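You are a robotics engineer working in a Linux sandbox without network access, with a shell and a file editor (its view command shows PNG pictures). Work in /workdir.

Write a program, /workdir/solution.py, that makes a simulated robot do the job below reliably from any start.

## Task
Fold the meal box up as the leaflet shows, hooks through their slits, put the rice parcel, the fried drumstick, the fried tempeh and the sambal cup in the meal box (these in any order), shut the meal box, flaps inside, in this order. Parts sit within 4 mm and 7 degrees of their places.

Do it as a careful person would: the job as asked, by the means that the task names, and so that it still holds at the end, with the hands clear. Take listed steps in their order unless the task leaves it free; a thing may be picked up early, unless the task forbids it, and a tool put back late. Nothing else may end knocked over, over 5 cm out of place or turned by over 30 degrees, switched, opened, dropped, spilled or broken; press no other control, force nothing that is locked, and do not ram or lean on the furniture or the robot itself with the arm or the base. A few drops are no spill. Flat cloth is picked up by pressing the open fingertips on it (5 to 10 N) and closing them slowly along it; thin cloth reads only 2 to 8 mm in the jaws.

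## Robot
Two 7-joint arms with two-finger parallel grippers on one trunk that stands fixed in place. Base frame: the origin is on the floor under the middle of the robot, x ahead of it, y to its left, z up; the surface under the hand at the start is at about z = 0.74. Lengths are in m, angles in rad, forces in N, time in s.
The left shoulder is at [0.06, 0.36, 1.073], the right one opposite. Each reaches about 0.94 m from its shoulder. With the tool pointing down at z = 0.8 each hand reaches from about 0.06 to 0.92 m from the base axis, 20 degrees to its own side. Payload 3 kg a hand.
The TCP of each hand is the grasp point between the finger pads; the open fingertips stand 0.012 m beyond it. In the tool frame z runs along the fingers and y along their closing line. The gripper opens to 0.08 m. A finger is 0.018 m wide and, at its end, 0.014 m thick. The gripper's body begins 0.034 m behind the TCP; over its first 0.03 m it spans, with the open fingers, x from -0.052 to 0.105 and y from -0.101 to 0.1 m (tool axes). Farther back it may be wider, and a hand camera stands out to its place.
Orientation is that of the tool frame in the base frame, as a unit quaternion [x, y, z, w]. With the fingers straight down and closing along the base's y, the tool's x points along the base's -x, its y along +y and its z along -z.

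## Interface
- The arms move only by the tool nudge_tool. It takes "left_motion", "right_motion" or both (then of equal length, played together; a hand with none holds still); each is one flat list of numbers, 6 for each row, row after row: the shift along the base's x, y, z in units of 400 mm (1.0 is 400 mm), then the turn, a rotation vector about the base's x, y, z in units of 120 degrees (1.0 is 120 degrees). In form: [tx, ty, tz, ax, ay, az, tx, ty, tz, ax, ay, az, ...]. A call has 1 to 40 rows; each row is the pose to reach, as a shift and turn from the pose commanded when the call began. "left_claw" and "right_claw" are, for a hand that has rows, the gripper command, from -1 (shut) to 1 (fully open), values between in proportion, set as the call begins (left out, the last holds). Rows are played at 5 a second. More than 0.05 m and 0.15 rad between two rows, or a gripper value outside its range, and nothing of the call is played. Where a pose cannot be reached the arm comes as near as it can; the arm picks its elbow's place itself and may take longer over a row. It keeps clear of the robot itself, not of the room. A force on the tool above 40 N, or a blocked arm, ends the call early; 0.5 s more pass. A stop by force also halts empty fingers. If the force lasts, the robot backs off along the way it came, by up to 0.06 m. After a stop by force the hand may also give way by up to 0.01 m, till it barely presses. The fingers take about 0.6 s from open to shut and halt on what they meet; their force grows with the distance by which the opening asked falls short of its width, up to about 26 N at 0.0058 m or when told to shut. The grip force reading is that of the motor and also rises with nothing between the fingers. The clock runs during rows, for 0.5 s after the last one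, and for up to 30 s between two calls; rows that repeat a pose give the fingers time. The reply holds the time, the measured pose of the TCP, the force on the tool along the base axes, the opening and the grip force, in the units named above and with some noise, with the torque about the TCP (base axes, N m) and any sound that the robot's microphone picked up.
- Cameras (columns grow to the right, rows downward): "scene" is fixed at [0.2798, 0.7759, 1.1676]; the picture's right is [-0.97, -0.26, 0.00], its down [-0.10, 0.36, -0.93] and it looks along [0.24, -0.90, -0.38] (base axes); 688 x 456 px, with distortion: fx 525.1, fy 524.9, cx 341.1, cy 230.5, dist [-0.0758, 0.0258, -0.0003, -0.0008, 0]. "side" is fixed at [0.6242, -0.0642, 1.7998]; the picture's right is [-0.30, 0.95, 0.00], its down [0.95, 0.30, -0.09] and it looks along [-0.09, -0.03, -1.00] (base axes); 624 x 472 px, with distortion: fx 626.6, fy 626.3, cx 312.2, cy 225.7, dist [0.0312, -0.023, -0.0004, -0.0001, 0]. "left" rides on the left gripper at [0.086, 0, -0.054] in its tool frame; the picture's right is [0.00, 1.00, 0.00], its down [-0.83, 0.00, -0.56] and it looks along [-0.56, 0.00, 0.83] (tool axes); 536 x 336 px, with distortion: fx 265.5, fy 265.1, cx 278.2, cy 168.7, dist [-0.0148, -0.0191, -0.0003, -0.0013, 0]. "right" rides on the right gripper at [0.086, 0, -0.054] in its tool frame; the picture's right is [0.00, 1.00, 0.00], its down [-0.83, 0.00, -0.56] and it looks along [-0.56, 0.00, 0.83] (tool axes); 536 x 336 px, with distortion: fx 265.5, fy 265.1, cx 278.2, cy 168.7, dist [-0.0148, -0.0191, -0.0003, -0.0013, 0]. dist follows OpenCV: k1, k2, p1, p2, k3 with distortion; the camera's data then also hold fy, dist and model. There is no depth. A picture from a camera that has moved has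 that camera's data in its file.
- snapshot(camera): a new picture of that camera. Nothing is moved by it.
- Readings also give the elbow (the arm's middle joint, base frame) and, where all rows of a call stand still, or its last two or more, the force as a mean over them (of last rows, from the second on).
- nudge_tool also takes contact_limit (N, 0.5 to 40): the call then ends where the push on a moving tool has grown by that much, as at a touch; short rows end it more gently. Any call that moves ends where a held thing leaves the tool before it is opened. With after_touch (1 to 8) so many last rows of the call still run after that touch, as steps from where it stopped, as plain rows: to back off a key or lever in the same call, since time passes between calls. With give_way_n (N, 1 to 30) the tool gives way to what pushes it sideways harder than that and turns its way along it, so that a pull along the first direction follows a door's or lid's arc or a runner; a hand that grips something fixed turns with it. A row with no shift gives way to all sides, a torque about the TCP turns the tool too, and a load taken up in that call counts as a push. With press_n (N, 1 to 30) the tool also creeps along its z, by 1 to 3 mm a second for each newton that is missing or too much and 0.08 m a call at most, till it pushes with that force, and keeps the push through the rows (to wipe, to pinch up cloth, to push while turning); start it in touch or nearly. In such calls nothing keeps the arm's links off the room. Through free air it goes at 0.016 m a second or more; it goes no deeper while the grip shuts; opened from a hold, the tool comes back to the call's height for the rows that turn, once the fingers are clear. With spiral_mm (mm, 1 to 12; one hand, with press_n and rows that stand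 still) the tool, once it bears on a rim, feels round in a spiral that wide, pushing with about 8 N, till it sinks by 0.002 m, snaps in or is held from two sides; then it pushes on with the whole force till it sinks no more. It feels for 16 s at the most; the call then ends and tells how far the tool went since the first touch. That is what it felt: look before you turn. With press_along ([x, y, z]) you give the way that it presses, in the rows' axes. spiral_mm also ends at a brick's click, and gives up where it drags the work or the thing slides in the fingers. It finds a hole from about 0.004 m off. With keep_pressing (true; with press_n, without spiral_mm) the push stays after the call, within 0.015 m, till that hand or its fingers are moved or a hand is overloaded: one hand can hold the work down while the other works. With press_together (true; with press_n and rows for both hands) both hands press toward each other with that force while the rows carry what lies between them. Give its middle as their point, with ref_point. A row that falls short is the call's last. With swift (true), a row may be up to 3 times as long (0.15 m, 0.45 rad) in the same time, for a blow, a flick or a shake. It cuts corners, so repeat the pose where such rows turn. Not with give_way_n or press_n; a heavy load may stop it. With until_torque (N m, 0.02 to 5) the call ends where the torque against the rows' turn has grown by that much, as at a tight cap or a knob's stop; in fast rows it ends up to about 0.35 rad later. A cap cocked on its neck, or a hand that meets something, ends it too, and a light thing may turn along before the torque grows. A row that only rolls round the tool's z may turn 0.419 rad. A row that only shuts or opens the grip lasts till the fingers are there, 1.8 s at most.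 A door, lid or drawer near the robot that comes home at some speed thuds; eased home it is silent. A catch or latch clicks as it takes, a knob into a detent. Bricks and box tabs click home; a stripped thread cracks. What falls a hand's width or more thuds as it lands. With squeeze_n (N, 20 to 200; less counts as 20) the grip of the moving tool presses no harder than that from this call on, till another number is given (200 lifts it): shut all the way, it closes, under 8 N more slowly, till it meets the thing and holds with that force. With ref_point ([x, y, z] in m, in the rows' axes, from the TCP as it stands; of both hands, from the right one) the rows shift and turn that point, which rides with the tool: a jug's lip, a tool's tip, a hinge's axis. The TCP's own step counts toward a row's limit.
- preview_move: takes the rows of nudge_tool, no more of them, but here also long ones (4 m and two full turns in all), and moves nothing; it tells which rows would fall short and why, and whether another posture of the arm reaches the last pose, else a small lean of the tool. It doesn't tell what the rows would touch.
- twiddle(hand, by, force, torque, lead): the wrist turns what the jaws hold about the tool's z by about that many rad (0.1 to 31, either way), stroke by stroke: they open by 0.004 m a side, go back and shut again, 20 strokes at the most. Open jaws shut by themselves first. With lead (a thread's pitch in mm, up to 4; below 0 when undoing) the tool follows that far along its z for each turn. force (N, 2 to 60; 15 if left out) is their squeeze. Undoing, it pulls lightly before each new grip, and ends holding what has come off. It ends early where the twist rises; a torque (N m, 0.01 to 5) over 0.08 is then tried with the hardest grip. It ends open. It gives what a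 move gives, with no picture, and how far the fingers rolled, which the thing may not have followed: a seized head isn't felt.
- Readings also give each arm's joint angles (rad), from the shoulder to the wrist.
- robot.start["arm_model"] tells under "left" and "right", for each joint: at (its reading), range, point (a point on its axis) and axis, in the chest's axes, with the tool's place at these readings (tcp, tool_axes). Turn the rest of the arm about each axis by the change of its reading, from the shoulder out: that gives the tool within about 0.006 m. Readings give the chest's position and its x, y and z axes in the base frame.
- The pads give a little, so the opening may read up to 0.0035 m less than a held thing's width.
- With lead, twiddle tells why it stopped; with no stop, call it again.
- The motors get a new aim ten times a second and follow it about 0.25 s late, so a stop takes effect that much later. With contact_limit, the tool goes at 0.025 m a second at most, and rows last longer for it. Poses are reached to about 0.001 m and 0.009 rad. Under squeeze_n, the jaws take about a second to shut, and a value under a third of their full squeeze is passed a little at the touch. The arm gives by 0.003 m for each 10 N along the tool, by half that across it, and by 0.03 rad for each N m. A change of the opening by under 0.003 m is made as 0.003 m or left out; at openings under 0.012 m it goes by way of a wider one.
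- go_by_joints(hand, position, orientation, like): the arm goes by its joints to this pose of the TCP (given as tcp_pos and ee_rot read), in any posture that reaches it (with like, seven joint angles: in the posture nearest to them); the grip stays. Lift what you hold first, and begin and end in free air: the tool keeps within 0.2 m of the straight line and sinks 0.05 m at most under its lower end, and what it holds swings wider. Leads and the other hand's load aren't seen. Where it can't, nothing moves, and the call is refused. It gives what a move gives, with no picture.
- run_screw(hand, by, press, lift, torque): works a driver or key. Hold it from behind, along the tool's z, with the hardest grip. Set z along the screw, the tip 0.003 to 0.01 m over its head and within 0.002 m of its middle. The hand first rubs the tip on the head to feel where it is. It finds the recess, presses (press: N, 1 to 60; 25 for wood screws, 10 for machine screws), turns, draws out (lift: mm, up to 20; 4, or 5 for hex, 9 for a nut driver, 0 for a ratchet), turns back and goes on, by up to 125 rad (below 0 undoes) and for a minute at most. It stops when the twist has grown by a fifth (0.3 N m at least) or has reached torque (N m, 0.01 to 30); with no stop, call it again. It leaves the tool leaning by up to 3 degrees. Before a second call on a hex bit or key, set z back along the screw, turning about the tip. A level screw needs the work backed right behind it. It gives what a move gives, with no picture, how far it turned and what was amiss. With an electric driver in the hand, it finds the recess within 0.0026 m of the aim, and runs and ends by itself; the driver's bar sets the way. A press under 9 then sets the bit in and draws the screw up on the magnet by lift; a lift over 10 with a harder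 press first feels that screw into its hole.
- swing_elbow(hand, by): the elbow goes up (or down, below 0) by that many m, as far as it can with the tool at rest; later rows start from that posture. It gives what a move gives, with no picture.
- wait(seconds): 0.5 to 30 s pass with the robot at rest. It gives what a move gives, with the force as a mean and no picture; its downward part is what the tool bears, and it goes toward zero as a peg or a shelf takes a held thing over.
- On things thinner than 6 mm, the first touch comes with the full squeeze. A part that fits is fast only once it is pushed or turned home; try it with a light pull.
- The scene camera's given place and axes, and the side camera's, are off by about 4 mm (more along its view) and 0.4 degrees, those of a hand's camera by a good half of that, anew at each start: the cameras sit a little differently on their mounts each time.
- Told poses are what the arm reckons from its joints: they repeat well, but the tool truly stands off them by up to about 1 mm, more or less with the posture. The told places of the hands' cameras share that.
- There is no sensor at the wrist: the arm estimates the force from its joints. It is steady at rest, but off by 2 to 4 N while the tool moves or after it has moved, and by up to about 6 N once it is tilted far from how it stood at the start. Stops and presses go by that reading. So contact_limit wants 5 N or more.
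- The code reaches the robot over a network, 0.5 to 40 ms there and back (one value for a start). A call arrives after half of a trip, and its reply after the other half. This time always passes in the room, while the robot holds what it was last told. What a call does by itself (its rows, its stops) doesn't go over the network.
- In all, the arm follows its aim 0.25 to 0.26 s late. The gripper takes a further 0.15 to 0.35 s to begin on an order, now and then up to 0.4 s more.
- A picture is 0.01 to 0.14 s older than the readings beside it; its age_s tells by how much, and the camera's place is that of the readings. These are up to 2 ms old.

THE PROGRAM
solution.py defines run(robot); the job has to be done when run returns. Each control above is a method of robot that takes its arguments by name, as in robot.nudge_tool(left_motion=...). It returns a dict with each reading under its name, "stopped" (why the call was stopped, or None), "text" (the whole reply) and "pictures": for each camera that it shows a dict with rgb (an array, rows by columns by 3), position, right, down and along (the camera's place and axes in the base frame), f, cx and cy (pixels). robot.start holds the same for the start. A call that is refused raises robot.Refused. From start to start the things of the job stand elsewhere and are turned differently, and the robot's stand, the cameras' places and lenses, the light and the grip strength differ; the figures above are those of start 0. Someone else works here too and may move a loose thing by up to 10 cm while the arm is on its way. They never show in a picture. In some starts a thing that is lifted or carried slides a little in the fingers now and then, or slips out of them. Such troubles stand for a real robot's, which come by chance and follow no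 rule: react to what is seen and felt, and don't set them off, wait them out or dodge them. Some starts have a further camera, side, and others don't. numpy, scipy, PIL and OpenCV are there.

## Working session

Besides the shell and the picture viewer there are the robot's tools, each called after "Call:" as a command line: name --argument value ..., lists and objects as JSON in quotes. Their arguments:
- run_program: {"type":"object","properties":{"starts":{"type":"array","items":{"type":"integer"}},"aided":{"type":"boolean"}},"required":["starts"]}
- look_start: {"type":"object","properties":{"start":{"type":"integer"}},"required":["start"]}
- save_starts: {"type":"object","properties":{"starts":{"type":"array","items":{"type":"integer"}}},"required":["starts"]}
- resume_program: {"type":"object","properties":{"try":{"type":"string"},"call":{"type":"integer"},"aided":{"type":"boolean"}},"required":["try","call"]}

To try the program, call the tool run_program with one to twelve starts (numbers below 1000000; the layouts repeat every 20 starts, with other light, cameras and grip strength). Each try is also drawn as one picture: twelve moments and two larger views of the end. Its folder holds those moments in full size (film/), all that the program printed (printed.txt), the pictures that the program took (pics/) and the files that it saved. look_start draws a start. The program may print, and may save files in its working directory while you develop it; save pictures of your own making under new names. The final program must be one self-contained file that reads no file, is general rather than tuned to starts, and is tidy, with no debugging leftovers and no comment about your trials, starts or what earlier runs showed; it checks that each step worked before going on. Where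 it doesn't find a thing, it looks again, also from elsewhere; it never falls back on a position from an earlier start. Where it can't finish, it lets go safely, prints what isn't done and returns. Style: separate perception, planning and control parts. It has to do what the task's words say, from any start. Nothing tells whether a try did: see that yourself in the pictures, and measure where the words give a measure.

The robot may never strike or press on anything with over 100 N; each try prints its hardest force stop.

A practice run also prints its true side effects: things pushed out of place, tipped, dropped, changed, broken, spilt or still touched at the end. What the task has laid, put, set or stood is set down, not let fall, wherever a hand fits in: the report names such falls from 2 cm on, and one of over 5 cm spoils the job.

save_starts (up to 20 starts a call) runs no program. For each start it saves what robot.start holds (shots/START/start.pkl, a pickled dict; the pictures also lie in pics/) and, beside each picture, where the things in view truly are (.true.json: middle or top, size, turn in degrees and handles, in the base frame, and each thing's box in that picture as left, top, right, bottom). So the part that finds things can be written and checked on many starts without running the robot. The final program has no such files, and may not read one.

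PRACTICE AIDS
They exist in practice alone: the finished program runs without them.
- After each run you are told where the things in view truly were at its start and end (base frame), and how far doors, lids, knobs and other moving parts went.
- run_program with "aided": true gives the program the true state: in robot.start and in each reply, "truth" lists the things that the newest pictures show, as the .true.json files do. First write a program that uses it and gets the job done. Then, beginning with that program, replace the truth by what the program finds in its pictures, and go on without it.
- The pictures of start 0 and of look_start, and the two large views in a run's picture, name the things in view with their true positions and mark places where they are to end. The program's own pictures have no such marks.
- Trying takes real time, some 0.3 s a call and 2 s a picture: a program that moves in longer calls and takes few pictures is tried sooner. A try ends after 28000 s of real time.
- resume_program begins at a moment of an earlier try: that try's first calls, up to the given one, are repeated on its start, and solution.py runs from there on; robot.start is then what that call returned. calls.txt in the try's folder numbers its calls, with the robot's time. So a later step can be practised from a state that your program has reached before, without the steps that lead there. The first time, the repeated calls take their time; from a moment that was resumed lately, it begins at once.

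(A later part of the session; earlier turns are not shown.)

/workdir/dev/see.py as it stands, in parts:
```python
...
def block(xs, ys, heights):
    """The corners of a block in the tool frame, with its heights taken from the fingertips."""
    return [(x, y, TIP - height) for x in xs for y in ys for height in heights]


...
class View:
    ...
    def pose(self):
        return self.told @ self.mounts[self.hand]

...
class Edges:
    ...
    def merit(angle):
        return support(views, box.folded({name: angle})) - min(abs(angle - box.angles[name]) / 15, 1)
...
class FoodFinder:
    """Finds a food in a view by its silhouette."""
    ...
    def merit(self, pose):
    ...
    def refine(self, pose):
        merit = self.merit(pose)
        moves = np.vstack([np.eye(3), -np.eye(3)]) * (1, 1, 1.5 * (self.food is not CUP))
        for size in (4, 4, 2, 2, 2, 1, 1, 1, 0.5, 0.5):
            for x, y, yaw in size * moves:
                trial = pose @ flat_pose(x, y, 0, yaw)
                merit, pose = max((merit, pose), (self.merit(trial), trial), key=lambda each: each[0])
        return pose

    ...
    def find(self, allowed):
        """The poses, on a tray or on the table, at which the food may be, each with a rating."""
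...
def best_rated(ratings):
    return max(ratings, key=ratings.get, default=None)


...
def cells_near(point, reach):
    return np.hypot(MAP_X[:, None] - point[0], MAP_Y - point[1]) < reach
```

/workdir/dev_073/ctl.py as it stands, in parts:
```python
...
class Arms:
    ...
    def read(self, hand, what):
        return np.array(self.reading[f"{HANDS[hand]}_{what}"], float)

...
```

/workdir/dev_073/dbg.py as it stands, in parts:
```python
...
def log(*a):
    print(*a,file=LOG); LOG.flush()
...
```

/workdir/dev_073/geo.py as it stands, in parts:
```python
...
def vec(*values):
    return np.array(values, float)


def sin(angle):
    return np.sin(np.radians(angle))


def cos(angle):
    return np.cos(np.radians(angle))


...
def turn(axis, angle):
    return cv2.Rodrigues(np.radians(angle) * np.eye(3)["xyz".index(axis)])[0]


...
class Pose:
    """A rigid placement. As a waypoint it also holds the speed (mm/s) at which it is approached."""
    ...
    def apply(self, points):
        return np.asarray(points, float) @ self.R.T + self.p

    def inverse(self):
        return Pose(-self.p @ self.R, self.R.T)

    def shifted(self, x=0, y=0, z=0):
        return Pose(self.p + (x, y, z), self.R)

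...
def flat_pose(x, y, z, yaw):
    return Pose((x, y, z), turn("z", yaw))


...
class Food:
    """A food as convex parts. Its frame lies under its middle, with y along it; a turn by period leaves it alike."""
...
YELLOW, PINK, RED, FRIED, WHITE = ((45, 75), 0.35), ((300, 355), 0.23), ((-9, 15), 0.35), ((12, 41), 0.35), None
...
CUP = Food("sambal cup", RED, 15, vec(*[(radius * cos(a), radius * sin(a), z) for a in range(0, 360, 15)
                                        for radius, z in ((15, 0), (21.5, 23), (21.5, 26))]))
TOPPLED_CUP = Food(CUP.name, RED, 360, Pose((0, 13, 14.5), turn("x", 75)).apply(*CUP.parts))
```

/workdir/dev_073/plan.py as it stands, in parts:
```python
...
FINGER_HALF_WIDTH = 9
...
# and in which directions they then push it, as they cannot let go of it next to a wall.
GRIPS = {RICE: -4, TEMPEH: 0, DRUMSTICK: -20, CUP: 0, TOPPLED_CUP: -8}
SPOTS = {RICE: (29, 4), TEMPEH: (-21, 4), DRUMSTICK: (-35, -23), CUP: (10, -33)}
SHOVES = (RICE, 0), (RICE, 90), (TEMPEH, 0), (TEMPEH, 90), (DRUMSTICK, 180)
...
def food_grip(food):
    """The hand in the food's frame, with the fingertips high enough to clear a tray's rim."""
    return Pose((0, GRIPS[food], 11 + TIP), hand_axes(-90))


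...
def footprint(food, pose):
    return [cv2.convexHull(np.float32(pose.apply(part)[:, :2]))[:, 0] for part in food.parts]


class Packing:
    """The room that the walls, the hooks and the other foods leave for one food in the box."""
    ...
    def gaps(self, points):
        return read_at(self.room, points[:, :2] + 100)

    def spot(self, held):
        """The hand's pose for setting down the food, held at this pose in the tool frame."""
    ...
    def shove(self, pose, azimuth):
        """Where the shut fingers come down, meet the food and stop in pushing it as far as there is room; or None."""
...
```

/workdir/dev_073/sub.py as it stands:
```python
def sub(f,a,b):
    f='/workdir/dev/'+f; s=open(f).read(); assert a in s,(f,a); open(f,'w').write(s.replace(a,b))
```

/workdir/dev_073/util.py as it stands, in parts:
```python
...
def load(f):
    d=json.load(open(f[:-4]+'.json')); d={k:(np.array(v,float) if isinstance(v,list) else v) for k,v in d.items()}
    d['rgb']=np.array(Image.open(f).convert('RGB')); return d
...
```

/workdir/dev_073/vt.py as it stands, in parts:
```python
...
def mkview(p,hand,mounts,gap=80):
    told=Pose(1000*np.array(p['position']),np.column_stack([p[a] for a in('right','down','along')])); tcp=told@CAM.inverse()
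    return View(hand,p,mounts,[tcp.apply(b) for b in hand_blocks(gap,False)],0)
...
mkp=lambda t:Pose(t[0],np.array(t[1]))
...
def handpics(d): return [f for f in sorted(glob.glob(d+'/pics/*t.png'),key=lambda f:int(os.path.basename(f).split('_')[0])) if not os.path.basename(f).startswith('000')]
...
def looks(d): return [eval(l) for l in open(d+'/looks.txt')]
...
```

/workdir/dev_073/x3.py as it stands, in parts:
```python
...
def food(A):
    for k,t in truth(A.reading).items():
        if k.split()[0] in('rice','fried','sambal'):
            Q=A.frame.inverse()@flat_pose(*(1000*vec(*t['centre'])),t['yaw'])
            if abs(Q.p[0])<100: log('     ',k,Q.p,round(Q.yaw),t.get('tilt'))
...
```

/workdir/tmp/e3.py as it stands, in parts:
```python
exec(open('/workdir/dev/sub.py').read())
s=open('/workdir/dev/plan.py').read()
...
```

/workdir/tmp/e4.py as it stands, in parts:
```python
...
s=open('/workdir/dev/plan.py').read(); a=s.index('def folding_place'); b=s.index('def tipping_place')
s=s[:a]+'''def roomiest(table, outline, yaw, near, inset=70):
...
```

```bash
cd /workdir; sed -n '238,300p' dev/plan.py; for d in runs/074*; do echo ${d: -3} $(sed -n '/== 17/,/== 18/p' $d/log.txt | grep -E "stock|^shove " | sed -E 's/  stock parcel//; s/array//g; s/ +/ /g; s/\[\(.*\(\[/go[/' | cut -c1-50); done; for d in runs/069*; do echo ${d: -3} $(grep -m1 -A4 "^down" $d/log.txt | grep stock); done
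```

```text
def footprint(food, pose):
    return [cv2.convexHull(np.float32(pose.apply(part)[:, :2]))[:, 0] for part in food.parts]


class Packing:
    """The room that the walls, the hooks and the other foods leave for one food in the box."""

    def __init__(self, food, packed):
        free = np.zeros((200, 200), np.uint8)
        free[43:158, 13:188] = 1
        hooks = [rectangle(79 * side, 88 * side, 13 * end, 19 * end) for side in HANDS for end in ENDS]
        others = [part for other, pose in packed.items() if other is not food for part in footprint(other, pose)]
        for outline in hooks + others:
            cv2.fillConvexPoly(free, np.round(vec(*outline) + 100).astype(np.int32), 0)
        self.food, self.room = food, ndimage.distance_transform_edt(free) - ndimage.distance_transform_edt(1 - free)

    def gaps(self, points):
        return read_at(self.room, points[:, :2] + 100)

    def spot(self, held):
        """The hand's pose for setting down the food, held at this pose in the tool frame."""
        jaw, usual = self.food.width / 2 + 2.5, vec(*SPOTS[self.food], 0)
        low = np.vstack([held.apply(np.insert(part, 2, 0, axis=1)) for part in footprint(self.food, Pose())]
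                        + [block((-9, 0, 9), (-jaw - 15, -jaw, jaw, jaw + 15), (0,))])
        knuckles = block((-10.5, 10.5), (-jaw - 26, jaw + 26), (0,))
        body = block((-20,), (-100, 100), (0,)) + block((-52.5,), (-16, 16), (0,))

        def hand_at(x, y, swing):
            return Pose((x, y, 14 + TIP), hand_axes(swing - 90))

        def merit(choice):
            pose = hand_at(*choice)
            jam = max(np.max(np.abs(pose.apply(knuckles)[:, :2]) - (86, 56)), pose.apply(body)[:, 1].max() - 57, 0)
            return min(self.gaps(pose.apply(low)).min(), 5) - 10 * jam - np.abs(choice - usual) @ (0.05, 0.05, 0.02)

        best = max((vec(x, y, swing) for x in range(-40, 41, 4) for y in range(-40, 5, 4)
                    for swing in range(-24, 25, 8)), key=merit)
        return hand_at(*max((best + step - (3, 3, 3) for step in np.ndindex(7, 7, 7)), key=merit))

    def shove(self, pose, azimuth):
        """Where the shut fingers come down, meet the food and stop in pushing it as far as there is room; or None."""
        way = vec(cos(azimuth), sin(azimuth))
        outline = np.vstack(footprint(self.food, pose))
        middle = pose.apply((0, GRIPS[self.food], 0))[:2]
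        # Only the middle half of its breadth needs a free way; the rest may brush past its neighbours.
        core = (outline + middle + np.outer((outline - middle) @ way, way)) / 2
        distance = next(d for d in range(200) if self.gaps(core + (d + 1) * way).min() < min(d - 4, 4))
        touch = middle + way * (np.min((outline - middle) @ way) - np.abs(way) @ (12, FINGER_HALF_WIDTH))
        poses = [Pose((*np.clip(touch + d * way, (-59, -44), (59, 4)), 15 + TIP), hand_axes(-90))
                 for d in (-6, 0, distance)]
        fingers = poses[0].apply(block((-9, 9), (-14, 14), (0,)))
        fits = self.gaps(fingers).min() > 1 and (touch - poses[0].p[:2]) @ way > 3
        return poses if fits and distance > 4 and np.linalg.norm(poses[1].p[:2] - touch) < 8 else None


def lid_point(angle, x, along, inward):
    """A point given from the lid's crease, with the lid so far forward of upright."""
    return vec(x, 59 - along * sin(angle) - inward * cos(angle), 58.75 + along * cos(angle) - inward * sin(angle))


def tuck_edge(lid, tuck):
    return lid_point(lid, 0, 114.5 + 28 * cos(tuck), 28 * sin(tuck))
272 [27. 10.] -180 err[-0.5 0.5 -1. ] 1 t0; shove 0 None shove 90 go[ 26.7, -27.9])] [30. 15.] 173 err[-0.4 -1.3 -1. ] -1 t0;
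273 [28. 9.] -180 err[-1.1 1.6 -1. ] 1 t0; shove 0 None shove 90 go[ 27.6, -28.6])] [31. 15.] 173 err[-0.4 -1.1 -1. ] -2 t0;
274 [27. 11.] -179 err[-0.2 -2.5 -1. ] 0 t0; shove 0 None shove 90 go[ 27.4, -27.9])] [29. 16.] 178 err[-0.7 -2.5 -1. ] 0 t0;
275 [31. 8.] 178 err[-2. -0.6 -1. ] -1 t0; shove 0 None shove 90 go[ 31. , -28.3])] [34. 16.] 176 err[-2.3 1.8 -1. ] 2 t0;
276 [28. 9.] -178 err[-0. -1.5 -1. ] 2 t0; shove 0 None shove 90 go[ 27.9, -28.5])] [31. 15.] 174 err[ 0.2 -1.9 -1. ] 1 t0;
277 [27. 9.] 180 err[-0.5 0. -1. ] 1 t0; shove 0 None shove 90 go[ 27.4, -29. ])] [30. 15.] 172 err[-0.7 -0.9 -1. ] -2 t0;
278 [27. 10.] 179 err[-0.6 1.1 -1. ] 1 t0; shove 0 None shove 90 go[ 27.3, -27.8])] [30. 15.] 172 err[-0.5 -1.1 -1. ] -2 t0;
279 [29. 9.] -179 err[ 0.7 -3.5 -1. ] 2 t0; shove 0 None shove 90 go[ 28.6, -28.9])] [31. 14.] 177 err[-0.1 -3.5 -1. ] 2 t0;
283 [31. 8.] 179 err[-0.5 1.1 -1. ] -2 t0; shove 0 None shove 90 go[ 30.6, -28.3])] [31. 17.] -179 err[-0.3 1.7 -1. ] 2 t0;
284 [27. 7.] -178 err[-0.3 -2.5 -1. ] 2 t0; shove 0 go[7.6, 4. ])] [48. 10.] -173 err[-0.3 -2.5 -1. ] 2 t0; shove 90 go[ 47.3, -28. ])] [51. 16.] -175 err[ 0.2 -3.9 -1. ] 6 t0;
290 [28. 9.] -180 err[-1.5 -1.5 -1. ] 1 t0; shove 0 None shove 90 go[ 28.4, -28.5])] [31. 18.] 169 err[-1.2 -0.8 -1. ] -3 t0;
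291 [27. 11.] 178 err[-0. -0. -1.] -2 t0; shove 0 None shove 90 go[ 27.3, -27.1])] [27. 16.] -179 err[-0.3 1.7 -1. ] -1 t0;
221 stock parcel [29. 8.] 0 err[-0.5 -2.7 2. ] -0 t0;
225 stock parcel [29. 8.] 0 err[0.5 1.1 2. ] 0 t0;
226 stock parcel [29. 8.] 0 err[-0.2 -2.6 2. ] 0 t0;
229 stock parcel [29. 8.] 0 err[-0.4 -4.7 2. ] 3 t0;
230 stock parcel [29. 8.] 0 err[0.7 2.1 2. ] 1 t0;
231 stock parcel [29. 8.] 0 err[1. 2.7 2. ] 0 t0;
234 stock parcel [29. 8.] 0 err[ 1. -0.6 2. ] 0 t0;
235 stock parcel [29. 8.] 0 err[1.3 1.4 2. ] 0 t0;
236 stock parcel [29. 8.] 0 err[ 0.5 -2.4 2. ] 0 t0;
237 stock parcel [29. 8.] 0 err[ 1.1 -2.5 2. ] 1 t0;
238 stock parcel [29. 8.] 0 err[-0.8 -2.6 2. ] -1 t0;
255 stock parcel [29. 8.] 0 err[0.2 0.9 2. ] 0 t0;
```

```bash
cd /workdir; python3 - <<'E'
exec(open('dev/sub.py').read())
sub('plan.py','''middle = pose.apply((0, GRIPS[self.food], 0))[:2]''','''middle = pose.apply(self.food.parts[0].mean(axis=0))[:2]''')
sub('plan.py','''        return poses if fits and distance > 4 and np.linalg.norm(poses[1].p[:2] - touch) < 8 else None''',
'''        centred = np.linalg.norm(poses[1].p[:2] - touch) < self.food.length / 4.5
        return poses if fits and centred and distance > 4 else None''')
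E
grep -n -A6 "^def lump" dev/geo.py
cat > tmp/p2.py <<'E'
import sys
exec(open('dev/vt.py').read())
print([f.parts[0].mean(axis=0) for f in SPOTS])
def trial(seed,S=1):
    g=np.random.default_rng(seed); true={}; notes=[]
    def seen(): return {f:p@flat_pose(*g.normal(0,1.2,2),0,g.normal(0,2)+180*g.integers(2)*(f.period==180)) for f,p in true.items()}
    for f in SPOTS:
        held=food_grip(f).inverse(); P=Packing(f,seen()); spot=P.spot(held)
        jaw=f.width/2+2.5
        low=np.vstack([held.apply(np.insert(part,2,0,axis=1)) for part in footprint(f,Pose())]+[block((-9,0,9),(-jaw-15,-jaw,jaw,jaw+15),(0,))])
        gap=Packing(f,true).gaps(spot.apply(low)).min()
        true[f]=spot@held@flat_pose(g.normal(0,1.5*S),g.normal(0,2.5*S),0,g.normal(0,2*S))
        notes.append(f"{f.name[-4:]}{true[f].p[:2].round()} g{gap:.0f}")
        if gap<-3: return 'BAD '+' '.join(notes)
        if f is CUP: return None
        for e,az in SHOVES:
            if e in true:
                K=seen(); w=Packing(e,K).shove(K[e],az)
                if w:
                    d=vec(cos(az),sin(az),0); out=np.vstack(footprint(e,true[e]))
                    back=np.min(out@d[:2]); by=max(0,w[2].p@d+abs(d[:2])@(12,FINGER_HALF_WIDTH)-back)
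                    true[e]=true[e].shifted(*by*d); notes.append(f">{az}:{true[e].p[:2].round()}")
S=float(sys.argv[1]); R=[trial(s,S) for s in range(int(sys.argv[2]))]; bad=[r for r in R if r]; print(len(bad),'of',len(R)); print(*bad[:10],sep='\n')
E
time python3 tmp/p2.py 1 100
```

```text
150:def lump(y, z, half_sizes, squareness=2):
151-    """Points on a rounded body about (0, y, z)."""
152-    around, up = np.meshgrid(np.arange(0, 360, 15), np.arange(-75, 90, 15))
153-    rays = np.stack([cos(up) * cos(around), cos(up) * sin(around), sin(up)], axis=-1).reshape(-1, 3)
154-    return rays / np.linalg.norm(rays, squareness, axis=1, keepdims=True) * half_sizes + (0, y, z)
155-
156-
[array([-0., -0., 16.]), array([-0., -0.,  9.]), array([ -0., -21.,  15.]), array([-0. ,  0. , 16.3])]
2 of 100
BAD rcel[32.  0.] g5 >0:[49.  0.] mpeh[-20.   3.] g8 >0:[-0.  3.] >90:[-0. 29.] tick[-35.   1.] g5 >180:[-54.   1.]  cup[  4. -39.] g-3
BAD rcel[26.  0.] g5 >0:[49.  0.] mpeh[-23.   4.] g8 >0:[-1.  4.] >90:[-1. 29.] tick[-34.  -2.] g5 >180:[-55.  -2.]  cup[ 11. -32.] g-4
real	0m41.041s
user	0m40.726s
sys	0m0.431s
```

```bash
cd /workdir; python3 tmp/p2.py 2 100; sed -n '/== 20/,/== 22/p' runs/074_start290/log.txt | cut -c1-190 | grep -vE "^LOOK|parcel err|tempeh err|mstick err" | sed -E 's/stock.*mstick/stock mstick/'; echo; sed -n '/== 20/,/== 22/p' runs/074_start278/log.txt | grep -vE "parcel|tempeh err|mstick err" | cut -c1-150
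```

```text
[array([-0., -0., 16.]), array([-0., -0.,  9.]), array([ -0., -21.,  15.]), array([-0. ,  0. , 16.3])]
18 of 100
BAD rcel[35. -5.] g5 >0:[48. -5.] mpeh[-24.   2.] g6 >0:[-4.  2.] >90:[-4. 28.] tick[-38.   2.] g4 >180:[-55.   2.]  cup[  4. -30.] g-7
BAD rcel[27.  7.] g5 >0:[49.  7.] >90:[49. 16.] mpeh[-25.  15.] g8 >90:[49. 19.] >90:[-25.  27.] tick[ 0. -6.] g2  cup[ -1. -33.] g-11
BAD rcel[27.  1.] g5 >0:[48.  1.] mpeh[-20.  -5.] g8 >0:[-1. -5.] tick[-30. -16.] g-5
BAD rcel[24.  1.] g5 >0:[49.  1.] mpeh[-23.   7.] g8 >0:[-4.  7.] >90:[-4. 28.] tick[-40.  -8.] g4 >180:[-61.  -8.]  cup[ 12. -36.] g-3
BAD rcel[34. -7.] g5 >0:[46. -7.] mpeh[-19.   2.] g4 >0:[-2.  2.] >90:[-2. 29.] tick[-35.   2.] g5 >180:[-54.   2.]  cup[ -4. -39.] g-10
BAD rcel[31.  3.] g5 >0:[48.  3.] mpeh[-21.   5.] g6 >0:[-2.  5.] >90:[-2. 27.] tick[-34.   4.] g5  cup[ 20. -43.] g-6
BAD rcel[28.  2.] g5 >0:[49.  2.] mpeh[-18.   7.] g8 >0:[-1.  7.] >90:[-1. 28.] tick[-32.  -8.] g5  cup[-22. -22.] g-12
BAD rcel[23. -7.] g5 >0:[47. -7.] mpeh[-25.   4.] g6 >90:[-25.  29.] tick[-40.  -9.] g-3  cup[ 12. -20.] g-13
BAD rcel[32.  6.] g5 >0:[47.  6.] >90:[47. 17.] mpeh[-27.   1.] g8 >90:[-27.  27.] tick[ -2. -14.] g1 >90:[47. 21.] >180:[-16. -14.]  cup[ 37. -34.] g-5
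BAD rcel[30.  6.] g5 >0:[48.  6.] >90:[48. 17.] mpeh[-29.  -4.] g6 >90:[-29.  27.] tick[ -5. -10.] g2 >90:[48. 20.] >180:[-10. -10.]  cup[-13. -36.] g-13
== 20 put the sambal cup in the box 625.3
  food77 al cup
  food77 al cup
  food77 al cup err[-0.1 -4.5  0. ] 2 0.77t
  food78 al cup err[-0.9 -0.6  0. ] 2 0.96t
  food79 al cup err[-0.9 -0.6  0. ] 2 0.90t 0.90t
grasp 38.5 42.0 15.8
spot [ 36. -42.  26.] 0 held err[-0.5 -0.  -0.6] 2
   !! stopped in row 5 (right hand): the force on the tool changed by as much as was asked; the commanded pose now lies on the row's line, as far along as t
down 52.7 gap 42.0 663.4 r[0. 0. 0.] F[0. 1. 0.] | [2. 0. 1.] 0 t0 FLT=90 FW=88.6
SETBACK something is in its way
   !! stopped in row 3 (right hand): the force on the tool changed by as much as was asked; the commanded pose now lies on the row's line, as far along as t
  food82 al cup
  food82 al cup
  stock mstick [-12.   1.] -9 err[ 0.5  0.7 -1. ] 0 t0;
shove 0 None
shove 90 None
shove 0 None
shove 90 None
shove 180 None
== 20 put the sambal cup in the box RETRY 677.3
  food84 al cup
  food84 al cup
  food84 al cup err[ 0.3 -5.8  0. ] 2 0.75t
  food85 al cup err[-1.4 -0.4  0. ] 2 0.96t
  food86 al cup err[-1.1 -1.1  0. ] 2 0.91t 0.91t
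grasp 38.5 42.0 15.1
   !! stopped in row 13 (right hand): the held thing left the tool; the commanded pose is now the measured one
SETBACK a move was stopped in row 13 (right hand): the held thing left the tool; the commanded pose is now the measured one
  food88 al cup
  food88 al cup
  stock mstick [-12.   1.] -9 err[-0.   0.7 -1. ] 0 t0;
shove 0 None
shove 90 None
shove 0 None
shove 90 None
shove 180 None
== 20 put the sambal cup in the box RETRY 715.2
  food90 al cup
  food90 al cup
  food90 al cup err[ 5.1 -1.1  0. ] 1 0.86
  food91 al cup err[ 5.6 -0.2  0. ] 1 0.83
  food92 al cup err[6.5 0.4 0. ] 1 0.77
grasp 38.5 38.4 0.1
grasp 35.5 37.0 6.1
spot [ 36. -41.  26.] 0 held err[ 6.3 -0.5  2.1] 3
   !! stopped in row 13 (right hand): the force on the tool changed by as much as was asked; the commanded pose now lies on the row's line, as far along as 
down 11.8 gap 36.5 755.4 r[0. 0. 0.] F[ 0. -0. -0.] | [1. 0. 1.] 0 t0 
  food95 al cup err[-2.4  0.6  1. ] 1 0.81
  stock mstick [-15.  -0.] -15 err[ 0.   0.5 -1. ] -1 t0; al cup [ 34. -31.] 90 err[-2.4  0.6
== 22 fold in the left wing 760.9

== 20 put the sambal cup in the box 647.9
LOOK76 658.2 lr [492.8   5.3] -90.1 a0.61 err[-0.3 -1.2] -0.1 
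  food76 al cup
  food76 al cup
  food76 al cup err[1.  0.1 0. ] -7 0.83t
  food77 al cup err[ 0.1 -0.5  0. ] -7 0.96t
  food78 al cup err[ 0.1 -1.   0. ] -7 0.88t
grasp 38.5 41.8 22.6
LOOK79 679.4 l [492.5   6.5] -90.4 a0.63 err[-1.5 -1.5] -0.4 
spot [ 36. -42.  26.] 0 held err[-0.6 -0.2  0.2] -7
   !! stopped in row 5 (right hand): the force on the tool changed by as much as was asked; the commanded pose now lies on the row's line, as far alon
down 53.3 gap 41.8 682.0 r[0. 0. 0.] F[ 1. -0. -1.] | [1. 1. 1.] 0 t0 FRT=90 FW=88.6
SETBACK something is in its way
   !! stopped in row 3 (right hand): the force on the tool changed by as much as was asked; the commanded pose now lies on the row's line, as far alon
LOOK81 694.4 rl [491.8   5.8] -90.5 a0.47 err[-0.8 -1.2] -0.5 
  food81 al cup
  food81 al cup
shove 0 None
shove 90 None
shove 0 None
shove 90 None
shove 180 None
== 20 put the sambal cup in the box RETRY 694.4
LOOK83 706.1 lr [492.    5.2] -90.7 a0.55 err[-0.2 -1. ] -0.7 
  food83 al cup
  food83 al cup
  food83 al cup err[ 1.1 -0.3  0. ] -5 0.80t
  food84 al cup err[-0.5 -0.1  0. ] -5 0.96t
  food85 al cup err[0. 0. 0.] -5 0.89t 0.89t
grasp 38.5 38.9 0.2
grasp 35.5 35.7 0.1
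grasp 32.5 32.800000000000004 0.0
SETBACK the fingers have missed the sambal cup
LOOK87 739.5 lr [492.1   4.9] -90.5 a0.68 err[ 0.1 -0.9] -0.5 LID=2/0 TF=-1/-0
LOOK89 747.2 lr [492.9   4.2] -90.3 a0.74 err[ 0.8 -0.1] -0.3 LID=0/0 TF=-2/-0 BRT=89/90 FRT=89/90 BLT=86/90 FLT=86/90
== 20 put the sambal cup in the box RETRY 747.2
LOOK91 754.9 lr [492.3   5.4] -90.7 a0.56 err[-0.4 -0.7] -0.7 
  food91 al cup
  food91 al cup
  food91 al cup err[0.3 1.1 0. ] -5 0.84t
  food92 al cup err[-0.5 -0.1  0. ] -5 0.96t
  food93 al cup err[0. 0. 0.] -5 0.89t 0.89t
grasp 38.5 41.8 22.6
LOOK94 777.0 l [492.3   5.6] -90.6 a0.50 err[-0.6 -0.7] -0.6 
spot [ 36. -42.  26.] 0 held err[-0.1  0.3  0.1] -5
   !! stopped in row 4 (right hand): the force on the tool changed by as much as was asked; the commanded pose now lies on the row's line, as far alon
down 53.5 gap 41.8 780.8 r[0. 0. 0.] F[-0.  0.  0.] | [1. 1. 1.] 1 t0 
SETBACK something is in its way
   !! heard: thud
   !! stopped in row 13 (right hand): the held thing left the tool; the commanded pose is now the measured one
LOOK96 793.0 rl [491.5   5.6] -90.6 a0.47 err[-0.6 -1.5] -0.6 
  food96 al cup
  food96 al cup
shove 0 None
shove 90 None
shove 0 None
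shove 90 None
shove 180 None
== 20 put the sambal cup in the box RETRY 793.0
LOOK98 805.9 lr [492.5   5.6] -90.7 a0.57 err[-0.6 -0.5] -0.7 
  food98 al cup
  food98 al cup
  food98 al cup err[ 1.8 -5.1  0. ] -2 0.79
  food99 al cup err[ 3.8 -5.6  0. ] -2 0.81
TOPPLED [ 628.8 -112.7  740. ] -47
grasp 38.5 38.0 0.0
grasp 35.5 36.5 5.9
grasp 32.5 36.0 21.3
   !! stopped in row 2 (right hand): the force on the tool changed by as much as was asked; the commanded pose now lies on the row's line, as far alon
rolled [ 0.2 -0.  10.6] 829.8 r[0. 0. 0.] F[1. 1. 1.] | [-48.  13.   1.] 17 t0 LID=-1.5 RWG=26.5
  food100 al cup err[ 4.7 -0.5  0. ] -4 0.82
  food101 al cup err[ 5.1 -1.4  0. ] -4 0.83
TOPPLED [ 605.6 -111.8  740. ] -50
grasp 38.5 38.9 0.1
grasp 35.5 36.2 14.5
grasp 32.5 36.0 21.5
   !! stopped in row 2 (right hand): the force on the tool changed by as much as was asked; the commanded pose now lies on the row's line, as far alon
rolled [-0.5 -0.  10.7] 853.7 r[0. 0. 0.] F[-1.  0.  3.] | [-42.  40.   1.] 31 t0 RWG=25.3
  food102 al cup err[-6.2  0.8  0. ] 6 0.82
TOPPLED [ 595.1 -100.8  740. ] -36
grasp 38.5 38.0 0.1
grasp 35.5 36.5 4.9
grasp 32.5 35.7 21.1
   !! stopped in row 2 (right hand): the force on the tool changed by as much as was asked; the commanded pose now lies on the row's line, as far alon
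rolled [-0.4  0.3 10.5] 876.0 r[0. 0. 0.] F[0. 0. 3.] | [-41.  44.   1.] 33 t0 
  food103 al cup err[-4.4 -2.2  0. ] 6 0.82
  food104 al cup err[-5.2 -0.9  0. ] 6 0.83
  food105 al cup err[-6.3 -0.7  0. ] 6 0.78
grasp 38.5 38.6 0.1
grasp 35.5 36.5 9.2
grasp 32.5 36.0 25.4
LOOK106 901.2 l [537.4  51.4] -60.5 a0.62 err[-0.2  0.5] -0.4 
SETBACK the box has moved
   !! stopped in row 3 (right hand): the force on the tool changed by as much as was asked; the commanded pose now lies on the row's line, as far alon
LOOK108 912.0 rl [536.2  50.5] -60.7 a0.54 err[ 0.1 -0.9] -0.7 
  food108 al cup
  food108 al cup
shove 0 None
shove 90 None
shove 0 None
shove 90 None
shove 180 None
== 20 put the sambal cup in the box RETRY 912.0
pinched 1.20 929.3 l[-0.3  0.4 -0.3] F[-2. -0.  2.] | [-0.  1.  1.] 1 t0 BLT=89.8
LOOK110 940.4 lr [493.9  49.9] -90.5 a0.65 err[ 0.1 -0.1] -0.5 BRT=89/90 FRT=89/90 BLT=86/90 FLT=86/90
LOOK112 947.7 lr [492.9  51. ] -90.1 a0.65 err[-1.  -1.1] -0.1 
  food112 al cup err[-2.7  8.6  0. ] 6 0.42
  food112 al cup err[-9.4 11.   0. ] 64 0.60
  food112 al cup err[-4.5 -0.8  0. ] 6 0.79
  food113 al cup err[-6.3 -1.4  0. ] 6 0.82
   !! stopped in row 5 (right hand): the force on the tool passed its limit at 40 N (the readings are from after the stop); the commanded pose is now 
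SETBACK a move was stopped in row 5 (right hand): the force on the tool passed its limit at 40 N (the readings are from after the stop); the commanded
LOOK115 973.1 lr [495.4  49.8] -90.0 a0.68 err[ 0.2 -0.6] 0.0 LID=-2/-0 TF=1/0
LOOK117 981.0 lr [497.4  49.8] -90.1 a0.64 err[0.2 1.4] -0.1 LID=-2/-0 TF=3/0 BRT=89/90 FRT=90/90 BLT=86/90 FLT=87/90
== 20 put the sambal cup in the box RETRY 981.0
LOOK119 988.5 lr [494.6  50.6] -89.8 a0.65 err[-0.6 -1.4] 0.2 
  food119 al cup err[-2.9  7.5  0. ] 6 0.48
  food119 al cup err[-4.5 10.2  0. ] -95 0.63
  food119 al cup err[-4.5 -0.8  0. ] 6 0.78
  food120 al cup err[-5.9 -1.   0. ] 6 0.82
  food121 al cup err[-7.7 -1.5  0. ] 6 0.77
grasp 38.5 38.0 0.0
grasp 35.5 36.5 6.1
grasp 32.5 36.0 21.6
LOOK122 1012.2 l [493.8  51.4] -91.1 a0.48 err[-1.4 -2.2] -1.1 
spot [ 36. -42.  26.] 0 held err[-7.8 -1.4 -0.2] 6
down -0.2 gap 36.0 1017.1 r[ 0.1  0.5 -0.2] F[-0.  0. -1.] | [1. 2. 1.] 1 t0 BW=88.7
LOOK124 1022.7 rl [497.8  52.5] -91.6 a0.48 err[-0.5 -0.2] -0.1 
  food124 al cup err[-1.5  3.3 -1. ] -6 0.76
== 22 fold in the left wing 1022.7
```

```bash
cd /workdir; for d in runs/05[3-9]* runs/06[0189]* runs/070* runs/074*; do n=$(grep -hE "carrying.*(left the tool|slipped)|missed the|not where it was" $d/printed.txt | sed -E 's/Setback in (carrying|trying to put) the //; s/: a move was stopped in/ /; s/\(.*//' | tr '\n' ';'); [ -n "$n" ] && echo $d $n; done; ls -d runs/05[379]* runs/06[0189]* runs/070* runs/074* | wc -l; grep -h "stock.*al cup" runs/074_start290/log.txt | tail -1 | sed 's/.*al cup/cup/'; echo tempeh first; for d in runs/06[189]*; do grep -m1 "stock.*tempeh" $d/log.txt | sed -E 's/.*tempeh (\[[^]]*\]).*/\1/' | tr -d '\n'; done; echo; for d in runs/06[189]*; do grep -m1 "stock.*mstick" $d/log.txt | sed -E 's/.*mstick (\[[^]]*\]).*/\1/'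 | tr -d '\n'; done; echo;  for d in runs/06[189]*; do grep "^spot" $d/log.txt | tail -1 | cut -c6-25 | sed 's/ *26.//;s/h.*//'| tr -d '\n'; done
```

```text
runs/057_start133 sambal cup row 5 ;
runs/070_start261 sambal cup row 5 ;
runs/074_start278 sambal cup in the box: the fingers have missed the sambal cup;
runs/074_start283 sambal cup row 8 ;
runs/074_start290 sambal cup row 13 ;
100
cup [ 34. -31.] 90 err[-2.4  0.6  1. ] 1 t141;
tempeh first
[-19.   4.][-21.   5.][-22.   5.][-21.   7.][-19.   6.][-19.   5.][-17.   4.][-21.   4.][-20.   6.][-20.   5.][-21.   4.][-21.   6.][-20.   7.][-19.   7.][-20.   5.][-19.   4.][-19.   6.][-17.   5.][-18.   6.][-21.   3.][-19.   3.][-18.   3.][-21.   4.][-18.   6.][-21.   7.][-21.   6.][-20.   6.][-18.   5.][-19.   5.][-22.   7.][-19.   7.][-19.   6.][-18.   2.][-19.   6.][-20.   5.][-19.   6.]
[-33.   2.][-34.   0.][-36.   2.][-34.   5.][-33.   2.][-33.  -0.][-32.   0.][-35.   2.][-34.   2.][-34.   1.][-36.  -0.][-37.   1.][-34.   2.][-32.   3.][-35.   2.][-32.   2.][-33.   1.][-33.   1.][-32.   2.][-35.   3.][-34.   0.][-32.  -0.][-36.   0.][-32.   5.][-34.   3.][-34.   4.][-34.   3.][-33.   1.][-34.   1.][-34.   5.][-32.   3.][-33.   4.][-33.   0.][-33.   2.][-33.   1.][-35.   5.]
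[ 10. -31.] -5 [ 10. -31.] 0 [  8. -31.] -5 [ 10. -31.] -5 [ 10. -31.] -5 [ 10. -31.] 0 [  8. -31.] -10[ 10. -31.] -6 [  9. -31.] -3 [ 10. -31.] -2 [ 10. -31.] -5 [  9. -31.] -5 [  8. -31.] -5 [ 10. -31.] -5 [  8. -31.] -5 [ 10. -31.] -6 [  9. -31.] -13[ 27. -37.] -5 [  8. -31.] -5 [  9. -31.] -5 [  9. -32.] -7 [  8. -32.] -9 [ 10. -31.] 0 [ 10. -31.] -5 [  8. -31.] -5 [ 10. -31.] -5 [ 10. -31.] -2 [  9. -31.] -6 [  9. -31.] -5 [  7. -31.] -6 [  8. -31.] -10[  8. -31.] -6 [ 10. -31.] 0 [ 10. -31.] -2 [ 10. -31.] -5 [ 10. -31.] -5 
```

```bash
cd /workdir; ls runs/074_start278/pics | sed -n '200,206p'; cat > tmp/q4.py <<'E'
exec(open('dev/vt.py').read())
from PIL import Image
def crop(d,k,box=(168,60,388,280)):
    return np.array(Image.open(handpics(d)[k-1]).convert('RGB').crop(box))
a=[crop('runs/074_start278',k) for k in (78,85,93,99,105)]
b=[crop('runs/074_start290',k) for k in (91,92,94)]+[np.array(Image.open(handpics('runs/074_start278')[k-1]).convert('RGB').crop((200,40,500,340)).resize((220,220))) for k in (83,91)]
Image.fromarray(np.vstack([np.hstack(a),np.hstack(b)])).save('tmp/q1.png')
E
python3 tmp/q4.py; python3 - <<'E'
import json,glob,os
exec(open('/workdir/dev/vt.py').read())
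for k in (78,85,93):
    f=handpics('/workdir/runs/074_start278')[k-1]; print(k,json.load(open(f[:-4]+'.json'))['position'])
E
```

```text
528_left.png
533_left.json
533_left.png
534_right.json
534_right.png
539_right.json
539_right.png
78 [0.5551, -0.4535, 0.8822]
85 [0.5565, -0.4537, 0.882]
93 [0.5527, -0.3624, 0.8821]
```

View /workdir/tmp/q1.png

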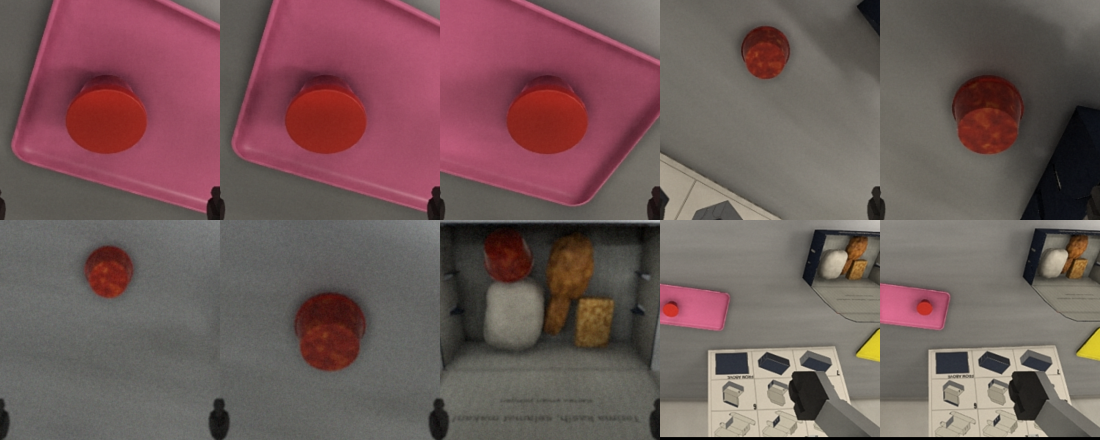

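```bash
cd /workdir
python3 - <<'E'
exec(open('dev/sub.py').read())
sub('geo.py','''TOPPLED_CUP = Food(CUP.name, RED, 360, Pose((0, 13, 14.5), turn("x", 75)).apply(*CUP.parts))''',
'''TOPPLED_CUP = Food(CUP.name, RED, 360, Pose((0, 13, 14.5), turn("x", 75)).apply(*CUP.parts))
UPTURNED_CUP = Food(CUP.name, RED, 15, Pose((0, 0, CUP.height), turn("x", 180)).apply(*CUP.parts))''')
sub('see.py','''1.5 * (self.food is not CUP))''','''1.5 * (self.food.period > CUP.period))''')
sub('plan.py','''TOPPLED_CUP: -8}''','''TOPPLED_CUP: -8, UPTURNED_CUP: 0}''')
sub('plan.py','''        knuckles = block((-10.5, 10.5), (-jaw - 26, jaw + 26), (0,))
''','''        inside = np.vstack([low, block((-10.5, 10.5), (-jaw - 26, jaw + 26), (0,))])
''')
sub('plan.py','''pose.apply(knuckles)''','''pose.apply(inside)''')
sub('plan.py','''fits = self.gaps(fingers).min() > 1 and (touch - poses[0].p[:2]) @ way > 3''','''fits = self.gaps(fingers).min() > -1 and (touch - poses[0].p[:2]) @ way > 0''')
E
cat > tmp/q5.py <<'E'
import sys,re
exec(open('dev/vt.py').read())
from multiprocessing import Pool
def job(d):
    L=open(d+'/log.txt').read().split('\n'); P=handpics(d); R=looks(d)
    M={h:mkp(m) for h,m in R[-1]['mounts'].items()}; out=[]
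    for k in sorted({int(l.split()[0][4:]) for l in L if l.startswith('  food') and 'al cup err' in l}):
        f=P[k-1]; p=load(f)
        if p['position'][2]>1.02: continue
        v=mkview(p,1 if 'left' in f else -1,M)
        F=FoodFinder(v,CUP); s=best_rated(F.find(cells_near(v.pose.p,250)))
        if not s: out.append(f'{k}:none'); continue
        m=[]
        for shape in (TOPPLED_CUP,UPTURNED_CUP):
            G=FoodFinder(v,shape); m.append(max(G.merit(G.refine(s@flat_pose(0,0,0,y))) for y in range(0,shape.period,45)))
        out.append(f"{k}@{p['position'][2]*1000-740:.0f}:{100*F.merit(s):.0f}/{100*m[0]:.0f}/{100*m[1]:.0f}")
    return d[5:8]+d[-4:]+' '+' '.join(out)
with Pool(2) as p: print('\n'.join(p.map(job,sys.argv[1:])))
E
OMP_NUM_THREADS=1 python3 tmp/q5.py runs/069* runs/074_start278 runs/074_start290 runs/072* runs/073*
```

```text
069t221 81@232:95/79/81 82@142:89/82/71
069t225 86@232:96/81/81 87@142:90/82/69 88@232:96/81/82 89@142:88/83/71
069t226 93@232:97/80/80 94@142:89/84/72
069t229 81@232:96/80/81 82@142:88/85/70
069t230 82@232:96/82/83 83@142:89/84/69
069t231 95@231:97/80/80 96@142:91/83/70
069t234 84@232:95/80/81 85@142:87/84/71
069t235 85@232:96/80/81 86@142:90/84/73
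069t236 84@232:96/79/81 85@142:90/84/71
069t237 83@232:96/79/81 84@142:88/82/70
069t238 86@231:96/80/81 87@141:87/82/70
069t255 87@232:96/79/81 88@142:91/84/72
074t278 77@232:96/79/81 78@142:88/82/70 84@232:97/80/81 85@142:89/82/71 92@232:97/80/81 93@142:89/82/70 99@228:82/84/95 100@228:82/86/95 101@228:83/86/97 102@228:82/86/95 103@228:82/86/96 104@228:83/85/95 105@138:77/82/94 113@228:83/85/96 120@228:82/86/97 121@138:77/82/95
074t290 78@232:95/80/81 79@142:90/84/72 85@232:97/80/81 86@142:90/84/72 91@228:83/86/97 92@138:78/83/96
072t261 4@232:61/89/66 5@232:91/82/83 7@142:84/81/71 11@232:62/85/65 12@232:90/82/83 14@142:84/83/72 18@232:59/79/64 19@232:92/81/84 21@142:83/83/72 25@232:69/86/72 26@232:92/81/83 28@142:83/81/72 32@232:78/89/83 34@142:78/90/82
073t261 4@232:62/89/65 5@232:91/81/81 7@142:84/81/71 11@232:78/89/84 12@232:91/80/83 14@142:84/81/72
```

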